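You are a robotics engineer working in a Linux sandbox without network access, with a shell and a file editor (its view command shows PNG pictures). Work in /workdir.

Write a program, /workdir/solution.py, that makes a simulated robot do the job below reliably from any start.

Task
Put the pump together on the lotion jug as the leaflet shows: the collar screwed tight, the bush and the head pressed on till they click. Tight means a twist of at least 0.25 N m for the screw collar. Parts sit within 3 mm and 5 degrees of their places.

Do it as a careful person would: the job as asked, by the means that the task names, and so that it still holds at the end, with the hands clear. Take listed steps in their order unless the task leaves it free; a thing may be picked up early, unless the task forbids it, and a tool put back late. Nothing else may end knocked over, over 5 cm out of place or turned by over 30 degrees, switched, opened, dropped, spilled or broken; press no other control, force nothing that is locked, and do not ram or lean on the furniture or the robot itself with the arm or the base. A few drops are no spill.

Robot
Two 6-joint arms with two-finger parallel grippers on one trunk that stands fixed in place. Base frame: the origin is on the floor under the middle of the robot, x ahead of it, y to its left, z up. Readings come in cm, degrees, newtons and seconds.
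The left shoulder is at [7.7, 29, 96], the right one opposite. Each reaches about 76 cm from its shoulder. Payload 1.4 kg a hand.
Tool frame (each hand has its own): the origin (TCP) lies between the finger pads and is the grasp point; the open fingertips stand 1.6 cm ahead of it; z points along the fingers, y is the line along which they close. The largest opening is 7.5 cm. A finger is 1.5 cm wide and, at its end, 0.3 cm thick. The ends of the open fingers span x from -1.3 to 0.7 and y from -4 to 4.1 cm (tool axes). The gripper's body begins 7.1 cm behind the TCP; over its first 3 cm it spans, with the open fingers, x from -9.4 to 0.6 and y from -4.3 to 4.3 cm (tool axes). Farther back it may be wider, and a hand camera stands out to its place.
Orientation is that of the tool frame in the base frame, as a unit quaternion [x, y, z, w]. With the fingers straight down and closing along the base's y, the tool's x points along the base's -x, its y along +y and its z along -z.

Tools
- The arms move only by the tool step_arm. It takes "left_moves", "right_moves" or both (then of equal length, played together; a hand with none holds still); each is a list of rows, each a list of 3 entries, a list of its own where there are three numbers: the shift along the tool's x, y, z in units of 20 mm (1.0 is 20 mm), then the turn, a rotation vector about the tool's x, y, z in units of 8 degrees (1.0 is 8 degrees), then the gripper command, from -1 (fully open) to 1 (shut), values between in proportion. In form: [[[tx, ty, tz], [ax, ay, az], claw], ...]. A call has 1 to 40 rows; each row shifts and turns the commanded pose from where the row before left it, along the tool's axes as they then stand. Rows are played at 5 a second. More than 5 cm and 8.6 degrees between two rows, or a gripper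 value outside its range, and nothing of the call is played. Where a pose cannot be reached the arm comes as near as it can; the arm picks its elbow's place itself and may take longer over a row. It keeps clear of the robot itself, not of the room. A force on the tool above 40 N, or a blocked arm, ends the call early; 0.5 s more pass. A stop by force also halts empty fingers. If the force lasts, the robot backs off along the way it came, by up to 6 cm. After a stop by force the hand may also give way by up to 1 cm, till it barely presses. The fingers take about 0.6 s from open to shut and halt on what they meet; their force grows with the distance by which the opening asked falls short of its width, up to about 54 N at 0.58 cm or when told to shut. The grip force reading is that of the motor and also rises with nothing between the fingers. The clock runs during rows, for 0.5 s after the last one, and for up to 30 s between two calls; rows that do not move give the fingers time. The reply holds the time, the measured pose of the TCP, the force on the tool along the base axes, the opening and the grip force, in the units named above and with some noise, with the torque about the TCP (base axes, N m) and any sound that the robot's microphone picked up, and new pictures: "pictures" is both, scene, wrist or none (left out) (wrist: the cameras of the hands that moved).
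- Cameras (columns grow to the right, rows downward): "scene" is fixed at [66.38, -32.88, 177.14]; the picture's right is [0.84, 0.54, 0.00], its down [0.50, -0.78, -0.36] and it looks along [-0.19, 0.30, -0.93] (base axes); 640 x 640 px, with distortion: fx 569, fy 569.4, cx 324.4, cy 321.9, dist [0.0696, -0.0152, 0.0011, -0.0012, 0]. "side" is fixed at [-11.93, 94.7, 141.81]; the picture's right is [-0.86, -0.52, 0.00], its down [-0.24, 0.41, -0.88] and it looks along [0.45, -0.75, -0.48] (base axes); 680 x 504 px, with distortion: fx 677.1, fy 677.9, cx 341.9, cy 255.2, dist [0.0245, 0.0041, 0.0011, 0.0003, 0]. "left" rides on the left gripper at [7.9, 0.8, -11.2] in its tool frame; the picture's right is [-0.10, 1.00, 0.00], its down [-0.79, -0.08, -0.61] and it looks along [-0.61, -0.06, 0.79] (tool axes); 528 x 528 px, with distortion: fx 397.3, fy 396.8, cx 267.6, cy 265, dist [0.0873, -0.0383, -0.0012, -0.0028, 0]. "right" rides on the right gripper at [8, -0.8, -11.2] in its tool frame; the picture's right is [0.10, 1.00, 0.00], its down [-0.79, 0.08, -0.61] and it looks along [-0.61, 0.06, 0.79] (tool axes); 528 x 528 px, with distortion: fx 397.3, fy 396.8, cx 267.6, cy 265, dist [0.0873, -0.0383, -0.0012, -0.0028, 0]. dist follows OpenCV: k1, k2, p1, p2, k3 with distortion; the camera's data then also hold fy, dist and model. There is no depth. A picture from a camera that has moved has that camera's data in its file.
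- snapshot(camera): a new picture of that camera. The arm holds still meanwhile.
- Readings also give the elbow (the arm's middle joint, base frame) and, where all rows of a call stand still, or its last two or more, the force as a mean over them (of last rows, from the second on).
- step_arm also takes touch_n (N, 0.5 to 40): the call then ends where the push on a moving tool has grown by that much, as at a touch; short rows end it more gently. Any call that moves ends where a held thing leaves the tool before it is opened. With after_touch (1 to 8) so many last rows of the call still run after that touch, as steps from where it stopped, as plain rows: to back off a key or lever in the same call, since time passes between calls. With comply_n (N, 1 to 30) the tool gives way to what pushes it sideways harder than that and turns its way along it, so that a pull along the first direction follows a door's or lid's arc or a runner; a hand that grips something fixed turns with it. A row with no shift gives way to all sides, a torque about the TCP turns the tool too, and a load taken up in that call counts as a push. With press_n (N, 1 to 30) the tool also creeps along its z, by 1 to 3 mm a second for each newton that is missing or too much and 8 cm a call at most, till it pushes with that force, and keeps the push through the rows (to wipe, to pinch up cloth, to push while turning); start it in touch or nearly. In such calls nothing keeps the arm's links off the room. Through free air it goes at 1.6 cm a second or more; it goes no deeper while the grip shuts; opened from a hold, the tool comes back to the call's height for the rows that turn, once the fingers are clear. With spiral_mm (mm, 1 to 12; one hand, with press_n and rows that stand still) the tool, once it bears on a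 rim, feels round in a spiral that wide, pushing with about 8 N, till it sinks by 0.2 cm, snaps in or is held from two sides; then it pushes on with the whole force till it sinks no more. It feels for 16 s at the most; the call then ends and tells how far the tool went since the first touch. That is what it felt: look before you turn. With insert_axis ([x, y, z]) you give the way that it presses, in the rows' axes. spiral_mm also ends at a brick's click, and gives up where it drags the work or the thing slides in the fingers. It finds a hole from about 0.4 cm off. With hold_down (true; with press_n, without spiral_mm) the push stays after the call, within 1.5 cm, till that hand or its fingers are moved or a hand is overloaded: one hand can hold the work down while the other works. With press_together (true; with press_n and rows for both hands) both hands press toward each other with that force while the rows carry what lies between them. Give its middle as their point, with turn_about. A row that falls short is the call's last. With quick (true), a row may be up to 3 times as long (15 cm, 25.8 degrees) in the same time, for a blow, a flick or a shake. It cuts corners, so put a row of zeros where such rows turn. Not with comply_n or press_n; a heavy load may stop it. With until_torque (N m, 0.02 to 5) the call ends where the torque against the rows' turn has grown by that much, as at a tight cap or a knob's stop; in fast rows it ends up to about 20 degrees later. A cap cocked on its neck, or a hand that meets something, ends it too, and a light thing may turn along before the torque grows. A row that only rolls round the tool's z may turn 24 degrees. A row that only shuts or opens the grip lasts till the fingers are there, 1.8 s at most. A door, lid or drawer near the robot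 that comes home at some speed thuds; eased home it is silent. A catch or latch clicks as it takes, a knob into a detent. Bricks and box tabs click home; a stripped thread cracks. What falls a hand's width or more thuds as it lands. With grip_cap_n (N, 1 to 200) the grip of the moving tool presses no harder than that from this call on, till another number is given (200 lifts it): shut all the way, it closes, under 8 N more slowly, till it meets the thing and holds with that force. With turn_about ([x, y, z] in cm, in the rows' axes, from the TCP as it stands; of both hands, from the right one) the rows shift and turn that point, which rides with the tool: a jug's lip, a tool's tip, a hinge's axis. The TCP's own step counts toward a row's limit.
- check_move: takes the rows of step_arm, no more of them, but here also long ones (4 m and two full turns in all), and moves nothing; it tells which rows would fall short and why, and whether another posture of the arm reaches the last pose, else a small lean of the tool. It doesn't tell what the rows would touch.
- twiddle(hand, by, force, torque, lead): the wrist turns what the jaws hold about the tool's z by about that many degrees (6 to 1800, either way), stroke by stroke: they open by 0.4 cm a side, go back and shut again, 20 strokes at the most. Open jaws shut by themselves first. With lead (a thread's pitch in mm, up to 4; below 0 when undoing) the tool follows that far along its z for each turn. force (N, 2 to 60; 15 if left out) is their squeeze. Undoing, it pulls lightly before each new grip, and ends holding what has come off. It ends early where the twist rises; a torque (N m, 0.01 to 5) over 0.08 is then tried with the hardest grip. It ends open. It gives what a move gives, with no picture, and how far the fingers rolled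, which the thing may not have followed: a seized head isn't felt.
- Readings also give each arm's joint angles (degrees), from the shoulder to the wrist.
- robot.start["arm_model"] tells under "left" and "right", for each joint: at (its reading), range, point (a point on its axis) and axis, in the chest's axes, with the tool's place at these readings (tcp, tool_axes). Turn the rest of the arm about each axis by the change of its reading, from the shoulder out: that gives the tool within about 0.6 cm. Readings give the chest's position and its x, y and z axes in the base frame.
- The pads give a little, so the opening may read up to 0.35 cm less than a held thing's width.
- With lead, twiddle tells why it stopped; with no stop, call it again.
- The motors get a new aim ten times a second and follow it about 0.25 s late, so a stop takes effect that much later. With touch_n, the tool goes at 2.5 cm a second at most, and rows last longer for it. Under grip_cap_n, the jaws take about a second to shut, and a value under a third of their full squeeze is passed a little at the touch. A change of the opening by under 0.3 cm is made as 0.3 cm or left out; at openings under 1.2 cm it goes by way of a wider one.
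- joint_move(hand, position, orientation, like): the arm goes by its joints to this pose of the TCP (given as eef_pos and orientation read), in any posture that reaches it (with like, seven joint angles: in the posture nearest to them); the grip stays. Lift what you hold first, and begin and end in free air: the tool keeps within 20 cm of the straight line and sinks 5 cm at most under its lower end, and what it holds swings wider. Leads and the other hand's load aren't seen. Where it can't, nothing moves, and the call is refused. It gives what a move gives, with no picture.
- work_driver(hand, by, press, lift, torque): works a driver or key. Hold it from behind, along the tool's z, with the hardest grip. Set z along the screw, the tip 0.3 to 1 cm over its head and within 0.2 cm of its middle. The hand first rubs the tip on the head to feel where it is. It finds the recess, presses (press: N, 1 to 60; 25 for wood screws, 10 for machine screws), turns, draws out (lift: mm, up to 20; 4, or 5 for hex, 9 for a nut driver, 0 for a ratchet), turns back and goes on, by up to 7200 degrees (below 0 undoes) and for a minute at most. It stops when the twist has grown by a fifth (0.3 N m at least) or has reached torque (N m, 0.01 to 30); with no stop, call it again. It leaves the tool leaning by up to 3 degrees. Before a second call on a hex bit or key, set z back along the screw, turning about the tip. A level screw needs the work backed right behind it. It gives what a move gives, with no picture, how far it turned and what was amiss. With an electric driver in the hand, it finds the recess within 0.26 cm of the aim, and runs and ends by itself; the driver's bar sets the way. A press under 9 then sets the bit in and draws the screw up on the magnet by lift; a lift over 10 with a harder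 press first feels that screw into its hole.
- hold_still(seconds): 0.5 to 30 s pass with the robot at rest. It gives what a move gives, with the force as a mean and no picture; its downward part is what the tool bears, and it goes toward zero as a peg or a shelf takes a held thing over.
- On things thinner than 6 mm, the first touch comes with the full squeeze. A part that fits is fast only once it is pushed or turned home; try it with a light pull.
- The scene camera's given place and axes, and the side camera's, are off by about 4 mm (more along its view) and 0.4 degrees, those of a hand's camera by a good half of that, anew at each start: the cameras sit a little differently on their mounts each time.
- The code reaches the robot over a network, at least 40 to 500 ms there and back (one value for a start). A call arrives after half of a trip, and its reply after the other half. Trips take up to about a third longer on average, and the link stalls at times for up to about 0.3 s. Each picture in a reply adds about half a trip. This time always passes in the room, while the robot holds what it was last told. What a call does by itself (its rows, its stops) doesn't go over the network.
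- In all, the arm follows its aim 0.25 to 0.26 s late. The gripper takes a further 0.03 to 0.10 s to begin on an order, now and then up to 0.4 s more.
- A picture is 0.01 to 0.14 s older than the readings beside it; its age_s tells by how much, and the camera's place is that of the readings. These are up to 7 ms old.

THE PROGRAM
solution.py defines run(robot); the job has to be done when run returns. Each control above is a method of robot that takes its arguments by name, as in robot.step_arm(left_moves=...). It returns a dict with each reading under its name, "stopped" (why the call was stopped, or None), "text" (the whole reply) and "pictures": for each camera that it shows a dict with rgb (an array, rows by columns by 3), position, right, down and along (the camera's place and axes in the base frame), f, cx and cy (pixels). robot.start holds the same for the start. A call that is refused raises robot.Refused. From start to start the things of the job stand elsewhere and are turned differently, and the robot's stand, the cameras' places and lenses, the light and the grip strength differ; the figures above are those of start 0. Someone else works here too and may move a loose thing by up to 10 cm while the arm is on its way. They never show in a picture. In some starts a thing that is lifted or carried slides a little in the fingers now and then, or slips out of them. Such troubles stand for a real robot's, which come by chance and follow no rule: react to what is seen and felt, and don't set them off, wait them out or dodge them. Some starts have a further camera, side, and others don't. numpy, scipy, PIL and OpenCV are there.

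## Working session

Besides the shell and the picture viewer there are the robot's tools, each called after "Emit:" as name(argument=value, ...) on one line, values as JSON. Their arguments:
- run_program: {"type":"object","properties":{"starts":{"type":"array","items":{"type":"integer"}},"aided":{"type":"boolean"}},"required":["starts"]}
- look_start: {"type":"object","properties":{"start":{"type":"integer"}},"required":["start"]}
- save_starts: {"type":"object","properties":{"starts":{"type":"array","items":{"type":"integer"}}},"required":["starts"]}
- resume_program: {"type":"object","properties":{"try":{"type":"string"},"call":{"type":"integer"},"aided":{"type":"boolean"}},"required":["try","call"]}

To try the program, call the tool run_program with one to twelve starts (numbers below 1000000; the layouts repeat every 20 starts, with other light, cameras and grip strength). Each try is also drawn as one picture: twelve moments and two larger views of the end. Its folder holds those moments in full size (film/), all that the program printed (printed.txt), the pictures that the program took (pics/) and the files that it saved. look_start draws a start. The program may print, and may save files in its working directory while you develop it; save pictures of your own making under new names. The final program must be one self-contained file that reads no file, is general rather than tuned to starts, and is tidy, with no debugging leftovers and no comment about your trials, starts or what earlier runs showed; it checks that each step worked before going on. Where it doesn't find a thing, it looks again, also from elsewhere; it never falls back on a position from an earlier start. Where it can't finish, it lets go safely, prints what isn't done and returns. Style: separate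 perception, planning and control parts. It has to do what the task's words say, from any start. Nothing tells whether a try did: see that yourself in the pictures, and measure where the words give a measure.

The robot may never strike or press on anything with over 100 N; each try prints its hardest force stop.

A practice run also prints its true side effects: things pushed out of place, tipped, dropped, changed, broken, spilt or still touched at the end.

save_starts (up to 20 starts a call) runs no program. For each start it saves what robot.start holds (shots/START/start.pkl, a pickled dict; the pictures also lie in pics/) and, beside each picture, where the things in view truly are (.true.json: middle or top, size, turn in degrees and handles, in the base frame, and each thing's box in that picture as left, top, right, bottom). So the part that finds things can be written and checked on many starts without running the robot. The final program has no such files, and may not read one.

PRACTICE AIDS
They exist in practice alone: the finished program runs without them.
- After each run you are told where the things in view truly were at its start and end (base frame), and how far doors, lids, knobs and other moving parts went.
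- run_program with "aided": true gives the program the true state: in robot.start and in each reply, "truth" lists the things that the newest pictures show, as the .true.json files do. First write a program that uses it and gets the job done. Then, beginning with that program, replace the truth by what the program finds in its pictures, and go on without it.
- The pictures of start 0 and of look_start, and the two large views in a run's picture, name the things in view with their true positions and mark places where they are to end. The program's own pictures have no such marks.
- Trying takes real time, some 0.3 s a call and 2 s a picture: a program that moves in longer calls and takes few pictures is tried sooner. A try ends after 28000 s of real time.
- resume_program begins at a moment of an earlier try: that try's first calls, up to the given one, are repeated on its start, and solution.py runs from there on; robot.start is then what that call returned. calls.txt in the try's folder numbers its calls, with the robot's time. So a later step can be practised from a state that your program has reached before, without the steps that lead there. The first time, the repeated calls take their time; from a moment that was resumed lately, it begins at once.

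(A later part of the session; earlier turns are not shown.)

```bash
cd /workdir; ls runs | tail -20; cat runs/051_start439/printed.txt | head -80; ls runs/051_start439
```

```text
050_start425
050_start426
050_start427
050_start429
050_start431
050_start451
050_start471
050_start491
051_start430
051_start432
051_start433
051_start434
051_start435
051_start437
051_start438
051_start439
051_start441
051_start442
051_start448
051_start511
barrel: stopped in row 3 (left hand): the held thing left the tool; the commanded pose is now the measured one
steel ball: the steel ball does not lie as it seemed to
steel ball: the fingers did not shut on the steel ball
steel ball: the steel ball is not where it was
steel ball: the steel ball is not where it was
steel ball: the steel ball cannot be made out
steel ball: the steel ball is not where it was
steel ball: the steel ball cannot be made out
steel ball: the steel ball does not lie as it seemed to
steel ball: the steel ball does not lie as it seemed to
steel ball: the steel ball cannot be made out
steel ball: the steel ball does not lie as it seemed to
steel ball: the steel ball cannot be made out
steel ball: the steel ball cannot be made out
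steel ball: the steel ball is not where it was
steel ball: the steel ball is not where it was
steel ball: the steel ball cannot be made out
steel ball: the steel ball cannot be made out
steel ball: the steel ball is not where it was
Giving up: the steel ball would not go into place.
Not fitted: steel ball, spring, piston, bush, collar, blue ball, clip, head
calls.txt
film
film.png
pics
printed.txt
solution.py
```

```bash
cd /workdir; cat runs/051_start439/calls.txt | head -260
```

```text
1 0.2 s snapshot
2 2.9 s step_arm
3 3.2 s snapshot
4 3.6 s snapshot
5 11.5 s step_arm
6 11.9 s snapshot
7 18.3 s step_arm
8 18.6 s snapshot
9 26.9 s step_arm
10 27.1 s snapshot
11 33.3 s step_arm
12 37.5 s step_arm
13 37.7 s snapshot
14 45.7 s step_arm
15 45.9 s snapshot
16 53.1 s step_arm
17 53.3 s snapshot
18 59.5 s step_arm
19 65.6 s step_arm
20 65.8 s snapshot
21 68.9 s step_arm
22 69.2 s snapshot
23 72.8 s step_arm
24 73.1 s snapshot
25 76.5 s step_arm
26 78.5 s step_arm
27 78.7 s snapshot
28 83.6 s step_arm
29 89.1 s step_arm
30 89.4 s snapshot
31 90.0 s snapshot
32 91.8 s step_arm
33 93.9 s step_arm
34 94.2 s snapshot
35 94.7 s snapshot
36 96.9 s step_arm
37 99.3 s step_arm
38 99.5 s snapshot
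39 100.2 s snapshot
40 102.1 s step_arm
41 105.7 s step_arm
42 106.0 s snapshot
43 106.6 s snapshot
44 117.4 s step_arm
45 119.2 s step_arm
46 122.2 s step_arm
47 122.4 s snapshot
48 125.3 s step_arm
49 125.5 s snapshot
50 129.0 s step_arm
51 129.2 s snapshot
52 131.3 s step_arm
53 133.9 s step_arm
54 135.1 s step_arm
55 136.4 s step_arm
56 137.9 s step_arm
57 141.3 s step_arm
58 142.7 s step_arm
59 145.3 s step_arm
60 145.5 s snapshot
61 153.8 s step_arm
62 161.2 s step_arm
63 161.5 s snapshot
64 164.5 s step_arm
65 164.7 s snapshot
66 168.0 s step_arm
67 168.2 s snapshot
68 170.0 s step_arm
69 172.4 s step_arm
70 174.9 s step_arm
71 175.2 s snapshot
72 184.2 s step_arm
73 184.4 s snapshot
74 191.6 s step_arm
75 191.8 s snapshot
76 194.1 s step_arm
77 195.7 s step_arm
78 199.3 s step_arm
79 199.5 s snapshot
80 202.0 s step_arm
81 210.9 s step_arm
82 212.8 s step_arm
83 213.0 s snapshot
84 215.9 s step_arm
85 216.2 s snapshot
86 219.3 s step_arm
87 219.6 s snapshot
88 221.3 s step_arm
89 223.8 s step_arm
90 226.4 s step_arm
91 226.6 s snapshot
92 234.1 s step_arm
93 238.0 s step_arm
94 238.2 s snapshot
95 238.7 s snapshot
96 242.9 s step_arm
97 245.1 s step_arm
98 245.3 s snapshot
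99 245.9 s snapshot
100 249.1 s step_arm
101 251.1 s step_arm
102 251.3 s snapshot
103 251.9 s snapshot
104 253.8 s step_arm
105 257.2 s step_arm
106 257.4 s snapshot
107 257.9 s snapshot
108 265.5 s step_arm
109 267.8 s step_arm
110 275.4 s step_arm
111 275.7 s snapshot
112 278.5 s step_arm
113 278.7 s snapshot
114 282.1 s step_arm
115 282.3 s snapshot
116 284.0 s step_arm
117 287.6 s step_arm
118 288.9 s step_arm
119 292.0 s step_arm
120 296.8 s step_arm
121 297.1 s snapshot
122 300.0 s step_arm
123 300.2 s snapshot
124 303.7 s step_arm
125 303.9 s snapshot
126 306.8 s step_arm
127 308.2 s step_arm
128 309.8 s step_arm
129 313.1 s step_arm
130 314.5 s step_arm
131 318.9 s step_arm
132 320.9 s step_arm
133 323.7 s step_arm
134 324.0 s snapshot
135 325.9 s step_arm
136 329.4 s step_arm
137 330.8 s step_arm
138 335.1 s step_arm
139 335.4 s snapshot
140 340.2 s step_arm
141 340.6 s snapshot
142 345.6 s step_arm
143 345.8 s snapshot
144 351.0 s step_arm
145 356.1 s step_arm
146 356.4 s snapshot
147 360.9 s step_arm
148 361.2 s snapshot
149 366.0 s step_arm
150 366.2 s snapshot
151 366.8 s snapshot
152 367.6 s snapshot
153 372.8 s step_arm
154 376.9 s step_arm
155 377.2 s snapshot
156 379.5 s step_arm
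157 379.7 s snapshot
158 383.4 s step_arm
159 383.7 s snapshot
160 387.9 s step_arm
161 388.1 s snapshot
162 392.8 s step_arm
163 393.0 s snapshot
164 396.5 s step_arm
165 396.8 s snapshot
166 399.9 s step_arm
167 400.2 s snapshot
168 402.8 s step_arm
169 403.1 s snapshot
170 408.4 s step_arm
171 408.7 s snapshot
172 411.7 s step_arm
173 412.2 s snapshot
174 415.2 s step_arm
175 415.4 s snapshot
176 418.2 s step_arm
177 418.4 s snapshot
178 424.0 s step_arm
179 424.4 s snapshot
180 427.4 s step_arm
181 427.7 s snapshot
182 430.6 s step_arm
183 430.8 s snapshot
184 433.7 s step_arm
185 434.0 s snapshot
186 438.5 s step_arm
187 441.3 s step_arm
188 441.6 s snapshot
189 444.3 s step_arm
190 444.6 s snapshot
191 450.9 s step_arm
192 454.5 s step_arm
193 454.8 s snapshot
194 458.5 s step_arm
195 459.9 s step_arm
196 463.3 s step_arm
197 463.6 s snapshot
198 469.0 s step_arm
199 474.8 s step_arm
200 475.1 s snapshot
201 478.3 s step_arm
202 478.6 s snapshot
203 480.5 s step_arm
204 482.0 s step_arm
205 485.4 s step_arm
206 491.2 s step_arm
207 491.4 s snapshot
208 496.7 s step_arm
209 500.5 s step_arm
210 500.8 s snapshot
211 504.2 s step_arm
212 504.5 s snapshot
213 506.9 s step_arm
214 508.3 s step_arm
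215 511.6 s step_arm
216 515.5 s step_arm
217 515.7 s snapshot
218 521.6 s step_arm
219 526.9 s step_arm
220 527.2 s snapshot
221 530.2 s step_arm
222 530.5 s snapshot
223 532.2 s step_arm
224 533.6 s step_arm
225 536.9 s step_arm
226 542.2 s step_arm
227 542.4 s snapshot
228 547.5 s step_arm
229 554.0 s step_arm
230 554.3 s snapshot
231 557.2 s step_arm
232 557.4 s snapshot
233 559.4 s step_arm
234 560.8 s step_arm
235 564.5 s step_arm
236 567.4 s step_arm
237 573.4 s step_arm
238 573.6 s snapshot
239 575.6 s step_arm
240 576.9 s step_arm
241 580.9 s step_arm
242 587.6 s step_arm
243 587.9 s snapshot
244 590.9 s step_arm
245 591.1 s snapshot
246 592.9 s step_arm
247 594.2 s step_arm
248 597.6 s step_arm
249 602.0 s step_arm
250 602.3 s snapshot
251 606.1 s step_arm
252 606.4 s snapshot
253 611.8 s step_arm
254 612.0 s snapshot
255 617.7 s step_arm
256 622.1 s step_arm
257 622.4 s snapshot
258 627.1 s step_arm
259 632.2 s step_arm
260 632.4 s snapshot
```

View /workdir/runs/051_start439/film.png

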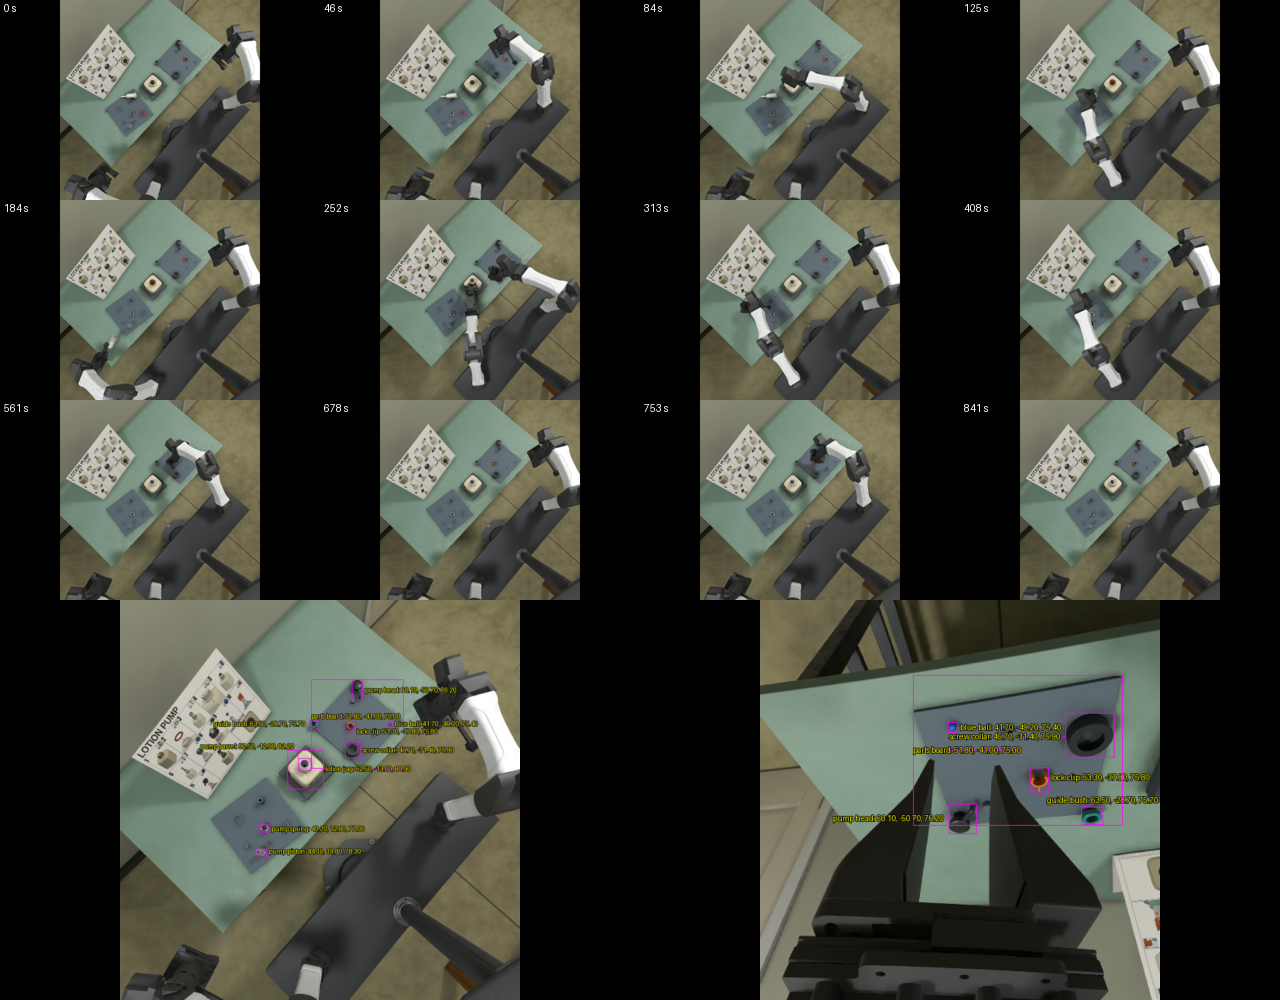

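```bash
cd /workdir; ls runs/051_start439/pics | grep png | sort -n | tr '\n' ' ' | head -c 3500; echo; cat dev/atjug.py; wc -l src/*
```

```text
000_left.png 000_right.png 000_scene.png 000_side.png 001_left.png 003_right.png 004_scene.png 007_left.png 010_left.png 013_left.png 017_right.png 020_right.png 023_right.png 028_right.png 030_right.png 033_right.png 037_right.png 042_right.png 043_left.png 046_right.png 048_left.png 052_right.png 053_left.png 057_left.png 058_right.png 063_left.png 066_left.png 068_left.png 079_left.png 083_left.png 086_left.png 088_left.png 093_left.png 096_left.png 098_left.png 103_left.png 108_left.png 110_left.png 112_left.png 117_left.png 121_left.png 122_right.png 125_left.png 126_right.png 130_left.png 131_scene.png 134_left.png 135_right.png 140_left.png 142_left.png 145_left.png 151_left.png 154_left.png 156_left.png 166_left.png 172_left.png 174_scene.png 176_left.png 179_right.png 182_right.png 184_right.png 185_scene.png 186_side.png 189_left.png 191_left.png 193_left.png 196_left.png 198_left.png 200_left.png 202_left.png 204_left.png 207_left.png 209_left.png 211_left.png 213_left.png 215_left.png 217_left.png 220_left.png 222_left.png 225_right.png 227_right.png 231_right.png 235_right.png 238_right.png 240_right.png 246_right.png 249_right.png 252_right.png 257_right.png 260_right.png 262_right.png 268_right.png 271_right.png 273_right.png 280_right.png 285_right.png 288_right.png 293_right.png 295_scene.png 297_right.png 300_left.png 303_right.png 305_right.png 309_right.png 314_right.png 316_right.png 321_right.png 324_scene.png 326_left.png 328_left.png 330_left.png 333_right.png 336_right.png 338_right.png 344_right.png 347_right.png 351_right.png 355_right.png 359_right.png 362_right.png 364_right.png 369_right.png 373_right.png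 375_right.png 380_right.png 383_right.png 385_right.png 
# contact sheet of a try's hand pictures cropped round a point: python dev/atjug.py RUN x,y,z from to [half_cm]
import sys,glob,json,os,cv2,numpy as np
run=sys.argv[1];P=np.array(eval(sys.argv[2]),float);a,b=int(sys.argv[3]),int(sys.argv[4]);H=float(sys.argv[5]) if len(sys.argv)>5 else 3
out=[]
for p in sorted(glob.glob(f'/workdir/runs/{run}/pics/*.png'),key=lambda p:int(os.path.basename(p).split('_')[0])):
    n=int(os.path.basename(p).split('_')[0]);d=json.load(open(p[:-3]+'json'))
    if not a<=n<=b or 'position' not in d: continue
    v=np.array([d['right'],d['down'],d['along']])@(P-d['position'])
    if v[2]<3 or v[2]>30: continue
    u=v[:2]/v[2]*d['f']+[d['cx'],d['cy']]
    if u.min()<0 or u.max()>528: continue
    r=int(H/v[2]*d['f']);im=cv2.resize(cv2.getRectSubPix(cv2.imread(p),(2*r,2*r),tuple(map(float,u))),(160,160),interpolation=cv2.INTER_CUBIC)
    cv2.putText(im,os.path.basename(p)[:-4],(2,12),0,.4,(0,255,255));out.append(im)
out+= [out[0]*0]*(-len(out)%8)
cv2.imwrite('/workdir/pics/v.png',np.vstack([np.hstack(out[i:i+8]) for i in range(0,len(out),8)]));print(len(out))
    18 src/_head.py
   334 src/a_geometry.py
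   161 src/b_parts.py
    90 src/c_kinematics.py
   250 src/d_view.py
   166 src/e_belief.py
   311 src/f_scene.py
   194 src/g_finder.py
   574 src/m_planner.py
   194 src/p_control.py
   151 src/s_looking.py
   427 src/t_task.py
  2870 total
```

```bash
cd /workdir; cat src/t_task.py
```

```text
# ======================================================================================
# The job 2: taking, carrying and fitting parts
# ======================================================================================

PECKS = ((0, 0), (0.15, 0), (-0.15, 0), (0.07, 0.13), (0.07, -0.13), (-0.08, 0.2), (-0.08, -0.2))   # along, across
PUSH_HELD, PUSH_FREE = 20, 36       # N. A part that is held is pressed less hard, since it may wrench the stem.
TIGHT = 0.48                        # N m as read, which includes the wrist's friction


def take(cell, name, transfer):
    """Brings the fingers round a loose part, looking on the way, shuts them on it and lifts it."""
    scene, arm, planned = cell.scene, cell.arms[transfer.hand], cell.scene.pose(name)

    def grasp():
        return like(name, scene.pose(name), planned) @ inv(planned) @ transfer.take.tool

    def sighted(afresh):
        view, seen = observe(cell, arm.hand)
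        support = view.supports.get(name, 0)
        if afresh and support < (0.55 if shiny(name) else 0.65) and find_part(view, name, beat=support + 0.08):
            seen[name] = True
        shift, turn = difference(name, scene.pose(name), planned)
        if seen[name] is False:
            scene.lose(name)
            raise Setback(f"the {name} is not where it was")
        if shift > 0.7 or turn > 8:
            raise Setback(f"the {name} does not lie as it seemed to")
        return bool(seen[name])

    cell.park(other(arm.hand))
    arm.go_to(backed(grasp(), APPROACH), transfer.take.opening)
    found = sighted(afresh=True)
    arm.glide(backed(grasp(), 1.8))
    if not sighted(afresh=not found) and not found:
        scene.lose(name)
        raise Setback(f"the {name} cannot be made out")
    arm.glide(grasp(), 0.2)
    sighted(afresh=False)
    if size(gap(arm.tool, grasp())[:3]) > 0.15:
        arm.glide(grasp(), 0.2)
    log("grasp error", gap(arm.tool, grasp()) * [1, 1, 1, 57, 57, 57])  #dev
    arm.shut(GENTLE if transfer.hold.makeshift else PARTS[name].squeeze)
    log("opening", arm.opening, transfer.hold.width)  #dev
    if not (arm.opening > 0.15 if transfer.hold.makeshift else arm.grips(transfer.hold.width)):
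        raise Setback(f"the fingers did not shut on the {name}")
    scene.sounds.clear()
    scene.belief.attach(name, arm.hand)
    if transfer.hold.makeshift:
        scene.belief.loosen(name, doubts(name, 0.3, 15))
    else:
        meant, aligned = inv(transfer.take.tool) @ planned, not (PARTS[name].wall or PARTS[name].form == "ball")
        scene.belief.loosen(name, doubts(name, 0.15, 3))
        scene.belief.constrain(arm.hand, name, lambda pose: (pose - meant)[1, 2:], (DEG if aligned else 9, 0.06))
    lift_clear(cell, arm, name)
    check_hold(cell, arm, name)


def lift_clear(cell, arm, name):
    """Lifts a held part off the table, or off the jug and all that is on it."""
    scene = cell.scene
    if scene.off_axis(name) < 4:
        rise = clear_height(scene, name) - height_over_seat(scene, name)
    else:
        rise = TABLE + 3.3 - lowest(name, scene.pose(name))
    if rise > 0.3:
        arm.glide(lifted(arm.tool, rise))


def check_hold(cell, arm, name, strict=True):
    """Sees how the part lies in the fingers now. Gives what the picture shows to be there."""
    scene = cell.scene
    scene.belief.loosen(name, scene.slack(name) / 100 + doubts(name, 0.02, 0.3))
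    view, seen = observe(cell, arm.hand)
    if not arm.holding():
        raise Setback(f"the {name} has left the fingers")
    if not seen[name]:
        scene.belief.loosen(name, 2 * scene.slack(name))
        seen[name] = view.measure(name)
    if not seen[name] and PARTS[name].form != "ball" and find_in_hand(view, name):
        raise Setback(f"the {name} has swivelled in the fingers")
    if strict and seen[name] is False:
        raise Setback(f"the {name} is not in the fingers as it was")
    return seen


def tool_for(scene, name, pose, near):
    """The pose of the tool, close to the one given, that brings the part that it holds to a pose."""
    held = scene.belief.poses[name]
    return like(name, pose, near @ held) @ inv(held)


def set_down(cell, name, transfer):
    """Lays a held part on the table. It is first looked at from a height at which it could swivel freely."""
    scene, arm, pose = cell.scene, cell.arms[transfer.hand], lifted(transfer.target.pose, transfer.leave.height)
    low = tool_for(scene, name, pose, transfer.leave.tool)
    radius = np.linalg.norm(apply(scene.belief.poses[name], SHAPES[name].corners)[:, ::2], axis=1).max()
    heights = np.linspace(max(3.0, lowest(name, pose) + radius + 1.5 - low[2, 3]), 3.0, 4)
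    cell.park(other(arm.hand))
    arm.go_to(lifted(low, next((each for each in heights if arm.model.solve(lifted(low, each))[1] > 0), 3.0)))
    check_hold(cell, arm, name, strict=False)
    arm.glide(tool_for(scene, name, lifted(pose, 1.0), arm.tool), 0.3)
    check_hold(cell, arm, name, strict=False)
    arm.lower(tool_for(scene, name, lifted(pose, 0.05), arm.tool))
    arm.open(transfer.leave.opening)
    scene.belief.attach(name, None)
    scene.belief.loosen(name, doubts(name, 0.25 + transfer.leave.height, 4))
    arm.back_off()
    observe(cell, arm.hand)


def look_from_both(cell, arm, name):
    """Sees with both hands' cameras how a held part stands over the jug."""
    sights = check_hold(cell, arm, name), observe(cell, other(arm.hand))[1]
    for things in (("jug", PARTS[name].onto), (name,)):
        if not any(seen[thing] for seen in sights for thing in things):
            raise Setback(f"the {things[0]} cannot be made out")


def line_up(cell, arm, name, height):
    """Comes down to a height over the seat, again and again, until both cameras see the part on the axis."""
    scene, bias = cell.scene, np.zeros(3)
    for attempt in range(5):
        for extra, pace in ((1.0, 0.3), (0.0, 0.2)):
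            arm.glide(frame(bias) @ tool_for(scene, name, entry_pose(scene, name, height + extra), arm.tool), pace)
        look_from_both(cell, arm, name)
        off, turn = miss(scene, name), difference(name, scene.pose(name), entry_pose(scene, name, height))[1]
        log("miss", off, "turn", turn, "height", height_over_seat(scene, name) - height)  #dev
        if size(off) < PARTS[name].play * (1 + 0.25 * attempt) and turn < 2 + 0.5 * attempt:
            return
        bias += 0.5 * np.clip(off, -0.2, 0.2) * (attempt > 0)
    raise Setback(f"the {name} does not line up")


def bring_down(cell, arm, name, height):
    """Lowers a part that is lined up. Where it lands on the rim, it is tried again a little to this side or that."""
    scene, part, start = cell.scene, PARTS[name], arm.tool
    outward, probe = spin(heading(start[:3, 3] - arm.model.chain.base)), max(height, part.safe - 0.7)

    def at(level):
        shift = apply(outward, [part.aim + np.sign(part.aim) * along, across, 0])
        return frame(shift) @ tool_for(scene, name, entry_pose(scene, name, level), start)

    def has_entered(leeway):
        return height_over_seat(scene, name) < part.safe + leeway and size(miss(scene, name)) < 0.55

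    for attempt, (along, across) in enumerate(PECKS):
        if attempt:
            arm.glide(at(part.meets + 1.2), 0.3)
            scene.jolt()
            look_from_both(cell, arm, name)
            arm.glide(at(part.meets + 0.7), 0.2)
        arm.lower(at(probe))
        log("down", attempt, miss(scene, name), height_over_seat(scene, name), "probe", probe, "lean", tilt(scene.pose(part.onto)) / DEG)  #dev
        if has_entered(0):
            break
    if has_entered(0) and name == "bush":       # it stands the piston upright as it goes down
        enter_seated(scene, part.onto)
        arm.lower(at(probe - 0.2))
    if has_entered(0) and probe > height + 0.1:
        arm.lower(at(height))
    scene.jolt()
    check_hold(cell, arm, name)
    log("down at", height_over_seat(scene, name), "for", height)  #dev
    if not has_entered(0.1):
        raise Setback(f"the {name} met something on its way down")


def put_on(cell, name, transfer):
    """Carries a held part over the jug, lines it up, lowers it and lets go."""
    scene, arm, part, leave = cell.scene, cell.arms[transfer.hand], PARTS[name], transfer.leave
    last = part.meets + 0.55 if part.safe else leave.height
    high = tool_for(scene, name, entry_pose(scene, name, max(clear_height(scene, name), last + 1.3)), leave.tool)
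    low = tool_for(scene, name, lifted(seat_pose(scene, name), leave.height), leave.tool)
    take_stations(cell, arm.hand, [high, low, backed(low, APPROACH)], mouth(scene, name))
    scene.belief.loosen(name, scene.slack(name) / 12)
    check_hold(cell, arm, name)
    observe(cell, other(arm.hand))
    line_up(cell, arm, name, last)
    if part.safe:
        bring_down(cell, arm, name, max(leave.height, part.waits - 0.15))
    if leave.height < part.waits:
        if bush_has_popped(scene):
            raise Setback("the bush has popped out of its catch")
        arm.shut(FIRMEST)
        arm.press_till_click(name, scene.pose(name)[:3, 3], height_over_seat(scene, name), PUSH_HELD)
    let_go(cell, arm, name, leave.opening)


def let_go(cell, arm, name, opening):
    """Opens the fingers over the jug, draws them back, and sees where the part has come to rest."""
    scene = cell.scene
    height = height_over_seat(scene, name)
    arm.open(opening)
    scene.lose(name)
    scene.jolt()
    arm.back_off()
    views = [observe(cell, hand)[0] for hand in HANDS]
    if not see_on_jug(scene, views, name, height, yaws=[0]):
        if name in scene.latched or PARTS[name].sunk and "thud" not in scene.sounds:
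            enter_seated(scene, name)


def check_rest(scene, name):
    """Sees to it that a part on the jug rests as it should; if not, it counts as loose again."""
    part, height = PARTS[name], height_over_seat(scene, name)
    turn = difference(name, scene.pose(name), seat_pose(scene, name))[1]
    log("rests", name, "height", height, "miss", miss(scene, name), "turn", turn)  #dev
    if part.form != "ball" and (height > part.waits + 0.45 or size(miss(scene, name)) > 0.45
                                or turn > (2.5 if part.form == "keyed" else 8)):
        scene.belief.attach(name, None)
        raise Setback(f"the {name} does not sit right")


def reach_for(scene, name, *arguments):
    hand, turn = plan_reach(scene, name, *arguments)
    if hand is None:
        raise Impasse(f"neither hand can get at the {name}")
    return hand, turn


def press_home(cell, name):
    """Presses a part down with the fingertips until it clicks. The bush is pressed through the clip, if that is on."""
    scene, spot, opening = cell.scene, np.array([0.6, 0, FINGERTIP]), PARTS[name].pressed_at
    upper = "clip" if name == "bush" and "clip" in scene.assembly() else name

    def top():
        return top_of(scene, upper)

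    def over(height):
        return frame(top() + height * UP, turn) @ frame(-spot)

    wide = opening and opening + 1.2
    hand, turn = reach_for(scene, upper, top(), spot, wide)
    arm = cell.arms[hand]
    take_stations(cell, hand, [backed(over(0.4), APPROACH), over(0)], top(), wide)
    for back, pace in ((1.2, 0.5), (0.0, 0.2)):
        observe(cell, hand)
        arm.glide(backed(over(0.4), back), pace)
    for each in HANDS:
        observe(cell, each)
    log("press error", gap(arm.tool, over(0.4))[:3])  #dev
    if size(gap(arm.tool, over(0.4))[:2]) > 0.12:
        arm.glide(over(0.3), 0.2)
    arm.open(opening)
    start = arm.tool
    arm.press_till_click(name, top(), apply(start, spot)[2] - top()[2] + PARTS[name].waits, PUSH_FREE)
    arm.glide(lifted(start, 0.5), 0.3)
    arm.open(wide)
    scene.jolt()
    scene.belief.loosen(name, doubts(name, (0, 0, PARTS[name].waits), 1.5))
    arm.back_off()
    for each in HANDS:
        observe(cell, each)
    log("pressed", scene.sounds, height_over_seat(scene, name))  #dev
    if name not in scene.latched:
        raise Setback(f"the {name} has not clicked")


def screw_tight(cell, name):
    """Screws the collar down stroke by stroke, and then pulls it tight."""
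    scene, spot, stroke, width = cell.scene, np.array([0, 0, 0.6]), 80 * DEG, PARTS[name].grips[0][1]

    def middle():
        return scene.pose(name)[:3, 3]

    def grip():
        return frame(middle() + 0.3 * UP, turn) @ frame(-spot)

    def turned(tool, angle):
        return frame(middle()) @ spin(angle) @ frame(-middle()) @ tool

    def arc(angle, drop=0.0):
        shares = np.linspace(0, 1, int(abs(angle) / (3 * DEG)) + 2)[1:]
        return [lifted(turned(arm.tool, angle * share), -drop * share) for share in shares]

    def holds_fast():
        return any(arm.twist(arc(-degrees * DEG)) > TIGHT for degrees in np.arange(1.5, 8, 0.75))

    hand, turn = reach_for(scene, name, middle() - 0.4 * UP, spot, width + 1.6, stroke)
    arm, jams = cell.arms[hand], 0
    swept = [turned(grip(), -stroke * share) for share in (0, 0.5, 1)]
    take_stations(cell, hand, [backed(grip(), APPROACH), *swept], middle(), width + 1.6)
    observe(cell, hand)
    for _ in range(20):
        arm.glide(grip(), 0.3)
        for each in HANDS:
            observe(cell, each)
        height = height_over_seat(scene, name)
        if size(gap(arm.tool, grip())[:3]) > 0.15:
            arm.glide(grip(), 0.2)
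        arm.shut(FIRMEST)
        if not arm.grips(width):
            raise Setback(f"the fingers did not shut on the {name}")
        stopped = arm.trace(arc(-stroke, 0.16), until_torque=0.3)["stopped"]
        log("stroke", height, bool(stopped), "tilt", tilt(scene.pose(name)) / DEG)  #dev
        tight = stopped and height < 0.3 and holds_fast()
        if stopped and height >= 0.3:
            jams += 1
            arm.trace(arc(turn_onto(UP, arm.tool[:3, 1], turn[:, 1]) + 20 * DEG * (jams > 1)), until_torque=0.6)
        if stopped:
            arm.relax()
        arm.open(width + 1.6)
        scene.jolt()
        scene.belief.loosen(name, doubts(name, 0.08, 0.5))
        if tight or jams > 3:
            break
        arm.follow(arm.waypoints(arc(turn_onto(UP, arm.tool[:3, 1], turn[:, 1]))))
    arm.back_off(APPROACH + 1)
    if not tight:
        raise Setback(f"the {name} does not come tight")


# ======================================================================================
# The job 3: the steps in their order, and what to do when one fails
# ======================================================================================

def recover(cell):
    """After a setback: notes what has left the fingers, and draws the hands back from what they were at."""
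    scene = cell.scene
    for arm in cell.arms.values():
        with suppress(Setback):
            arm.relax()
            name = scene.held_by(arm.hand)
            if name and arm.holding() and name not in scene.latched:
                lift_clear(cell, arm, name)
                continue
            if name:
                scene.lose(name)
            if arm.claw == 1.0:
                arm.open(min(arm.opening + 1.2, WIDEST))
            if Room(scene, arm.hand).clearance(arm.tool, arm.opening) < 2.0 or name:
                arm.back_off()


def finish(cell, name):
    """Makes fast a part that rests on the jug. One that has clicked is never pulled off again."""
    if name not in cell.scene.latched:
        check_rest(cell.scene, name)
        if PARTS[name].pressed_at is not None:
            press_home(cell, name)
        elif name == "collar":
            screw_tight(cell, name)


def move_part(cell, name, transfer):
    """Carries out the next piece of a transfer, and remembers where it went wrong if it does."""
    log(name, describe(transfer))  #dev
    scene, loose = cell.scene, cell.scene.is_loose(name)
    if transfer.hand is None and loose and not scene.found_as_lost(name):
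        scene.lose(name)
        raise Setback(f"there is no way to take the {name} as it seems to lie")
    if transfer.hand is None:
        raise Impasse(f"there is no way to handle the {name}")
    try:
        (take if loose else put_on if isinstance(transfer.target, OnJug) else set_down)(cell, name, transfer)
    except Setback:
        scene.mishaps.append((transfer.hand, (transfer.take if loose else transfer.leave).tool))
        raise


def bush_has_popped(scene):
    return "bush" in scene.assembly() and "bush" not in scene.latched


def mend_catch(cell, name):
    """Takes a step toward pressing the bush home again, for which the hands have to be empty."""
    scene = cell.scene
    if "head" in scene.assembly():      # lifting it off would draw the piston out with it
        raise Impasse("the bush has popped out of its catch under the head")
    if scene.belief.parents[name] in HANDS:
        move_part(cell, name, plan_move(scene, name, direct=False))
    else:
        press_home(cell, "bush")


def fit_part(cell, name):
    """Takes a part from wherever it is to its place, one step at a time."""
    scene, patience, relays = cell.scene, 3, 0
    scene.mishaps.clear()
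    for _ in range(30):
        try:
            if not scene.knows(name):
                search(cell, name)
            elif name != "bush" and bush_has_popped(scene):
                mend_catch(cell, name)
            elif name in scene.assembly():
                finish(cell, name)
                if not bush_has_popped(scene):
                    return
            else:
                loose = scene.is_loose(name)
                transfer = plan_move(scene, name, loose or patience > 0 or PARTS[name].form == "ball", relays)
                patience = 3 * bool(transfer.hand and not transfer.hold.makeshift) if loose else patience - 1
                move_part(cell, name, transfer)
                relays += scene.is_loose(name)
        except Setback as setback:
            print(f"{name}: {setback}")
            log("SETBACK", name, setback)  #dev
            recover(cell)
    raise Impasse(f"the {name} would not go into place")


def stand_down(cell):
    """Lays down what is held, and takes both hands away."""
    recover(cell)
    for hand in HANDS:
        with suppress(Setback):
            if name := cell.scene.held_by(hand):
                transfer = plan_move(cell.scene, name, direct=False)
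                if transfer.hand:
                    set_down(cell, name, transfer)
    for hand in HANDS:
        with suppress(Setback):
            cell.park(hand)


def run(robot):
    cell, left_to_do = Cell(robot), list(PARTS)
    try:
        survey(cell)
        for name in PARTS:
            fit_part(cell, name)
            left_to_do.remove(name)
    except Exception as trouble:        # whatever it is, the hands have to end empty and clear
        print(f"Giving up: {trouble}.")
    stand_down(cell)
    print("Not fitted: " + ", ".join(left_to_do) if left_to_do else "The pump is together.")
```

```bash
cd /workdir; python - <<'E'
import cv2,numpy as np,json
ns=['000_left','001_left','007_left','010_left','013_left','063_left','066_left','068_left','140_left','142_left','145_left','151_left','154_left','156_left','166_left','172_left']
ims=[]
for n in ns:
    im=cv2.imread(f'runs/051_start439/pics/{n}.png');im=cv2.resize(im,(396,396),interpolation=cv2.INTER_AREA)
    cv2.putText(im,n,(2,14),0,.5,(0,255,255));ims.append(im)
cv2.imwrite('pics/v.png',np.vstack([np.hstack(ims[i:i+4]) for i in range(0,16,4)]))
E
cat runs/051_start439/pics/140_left.json
```

```text
{"position": [58.97, 17.11, 91.39], "right": [-0.9265, 0.1387, -0.3498], "down": [-0.1186, 0.7747, 0.6211], "along": [0.3571, 0.617, -0.7013], "f": 397.3, "cx": 267.6, "cy": 265.0, "fy": 396.8, "dist": [0.0873, -0.0383, -0.0012, -0.0028, 0], "model": "radial", "age_s": 0.026}
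```

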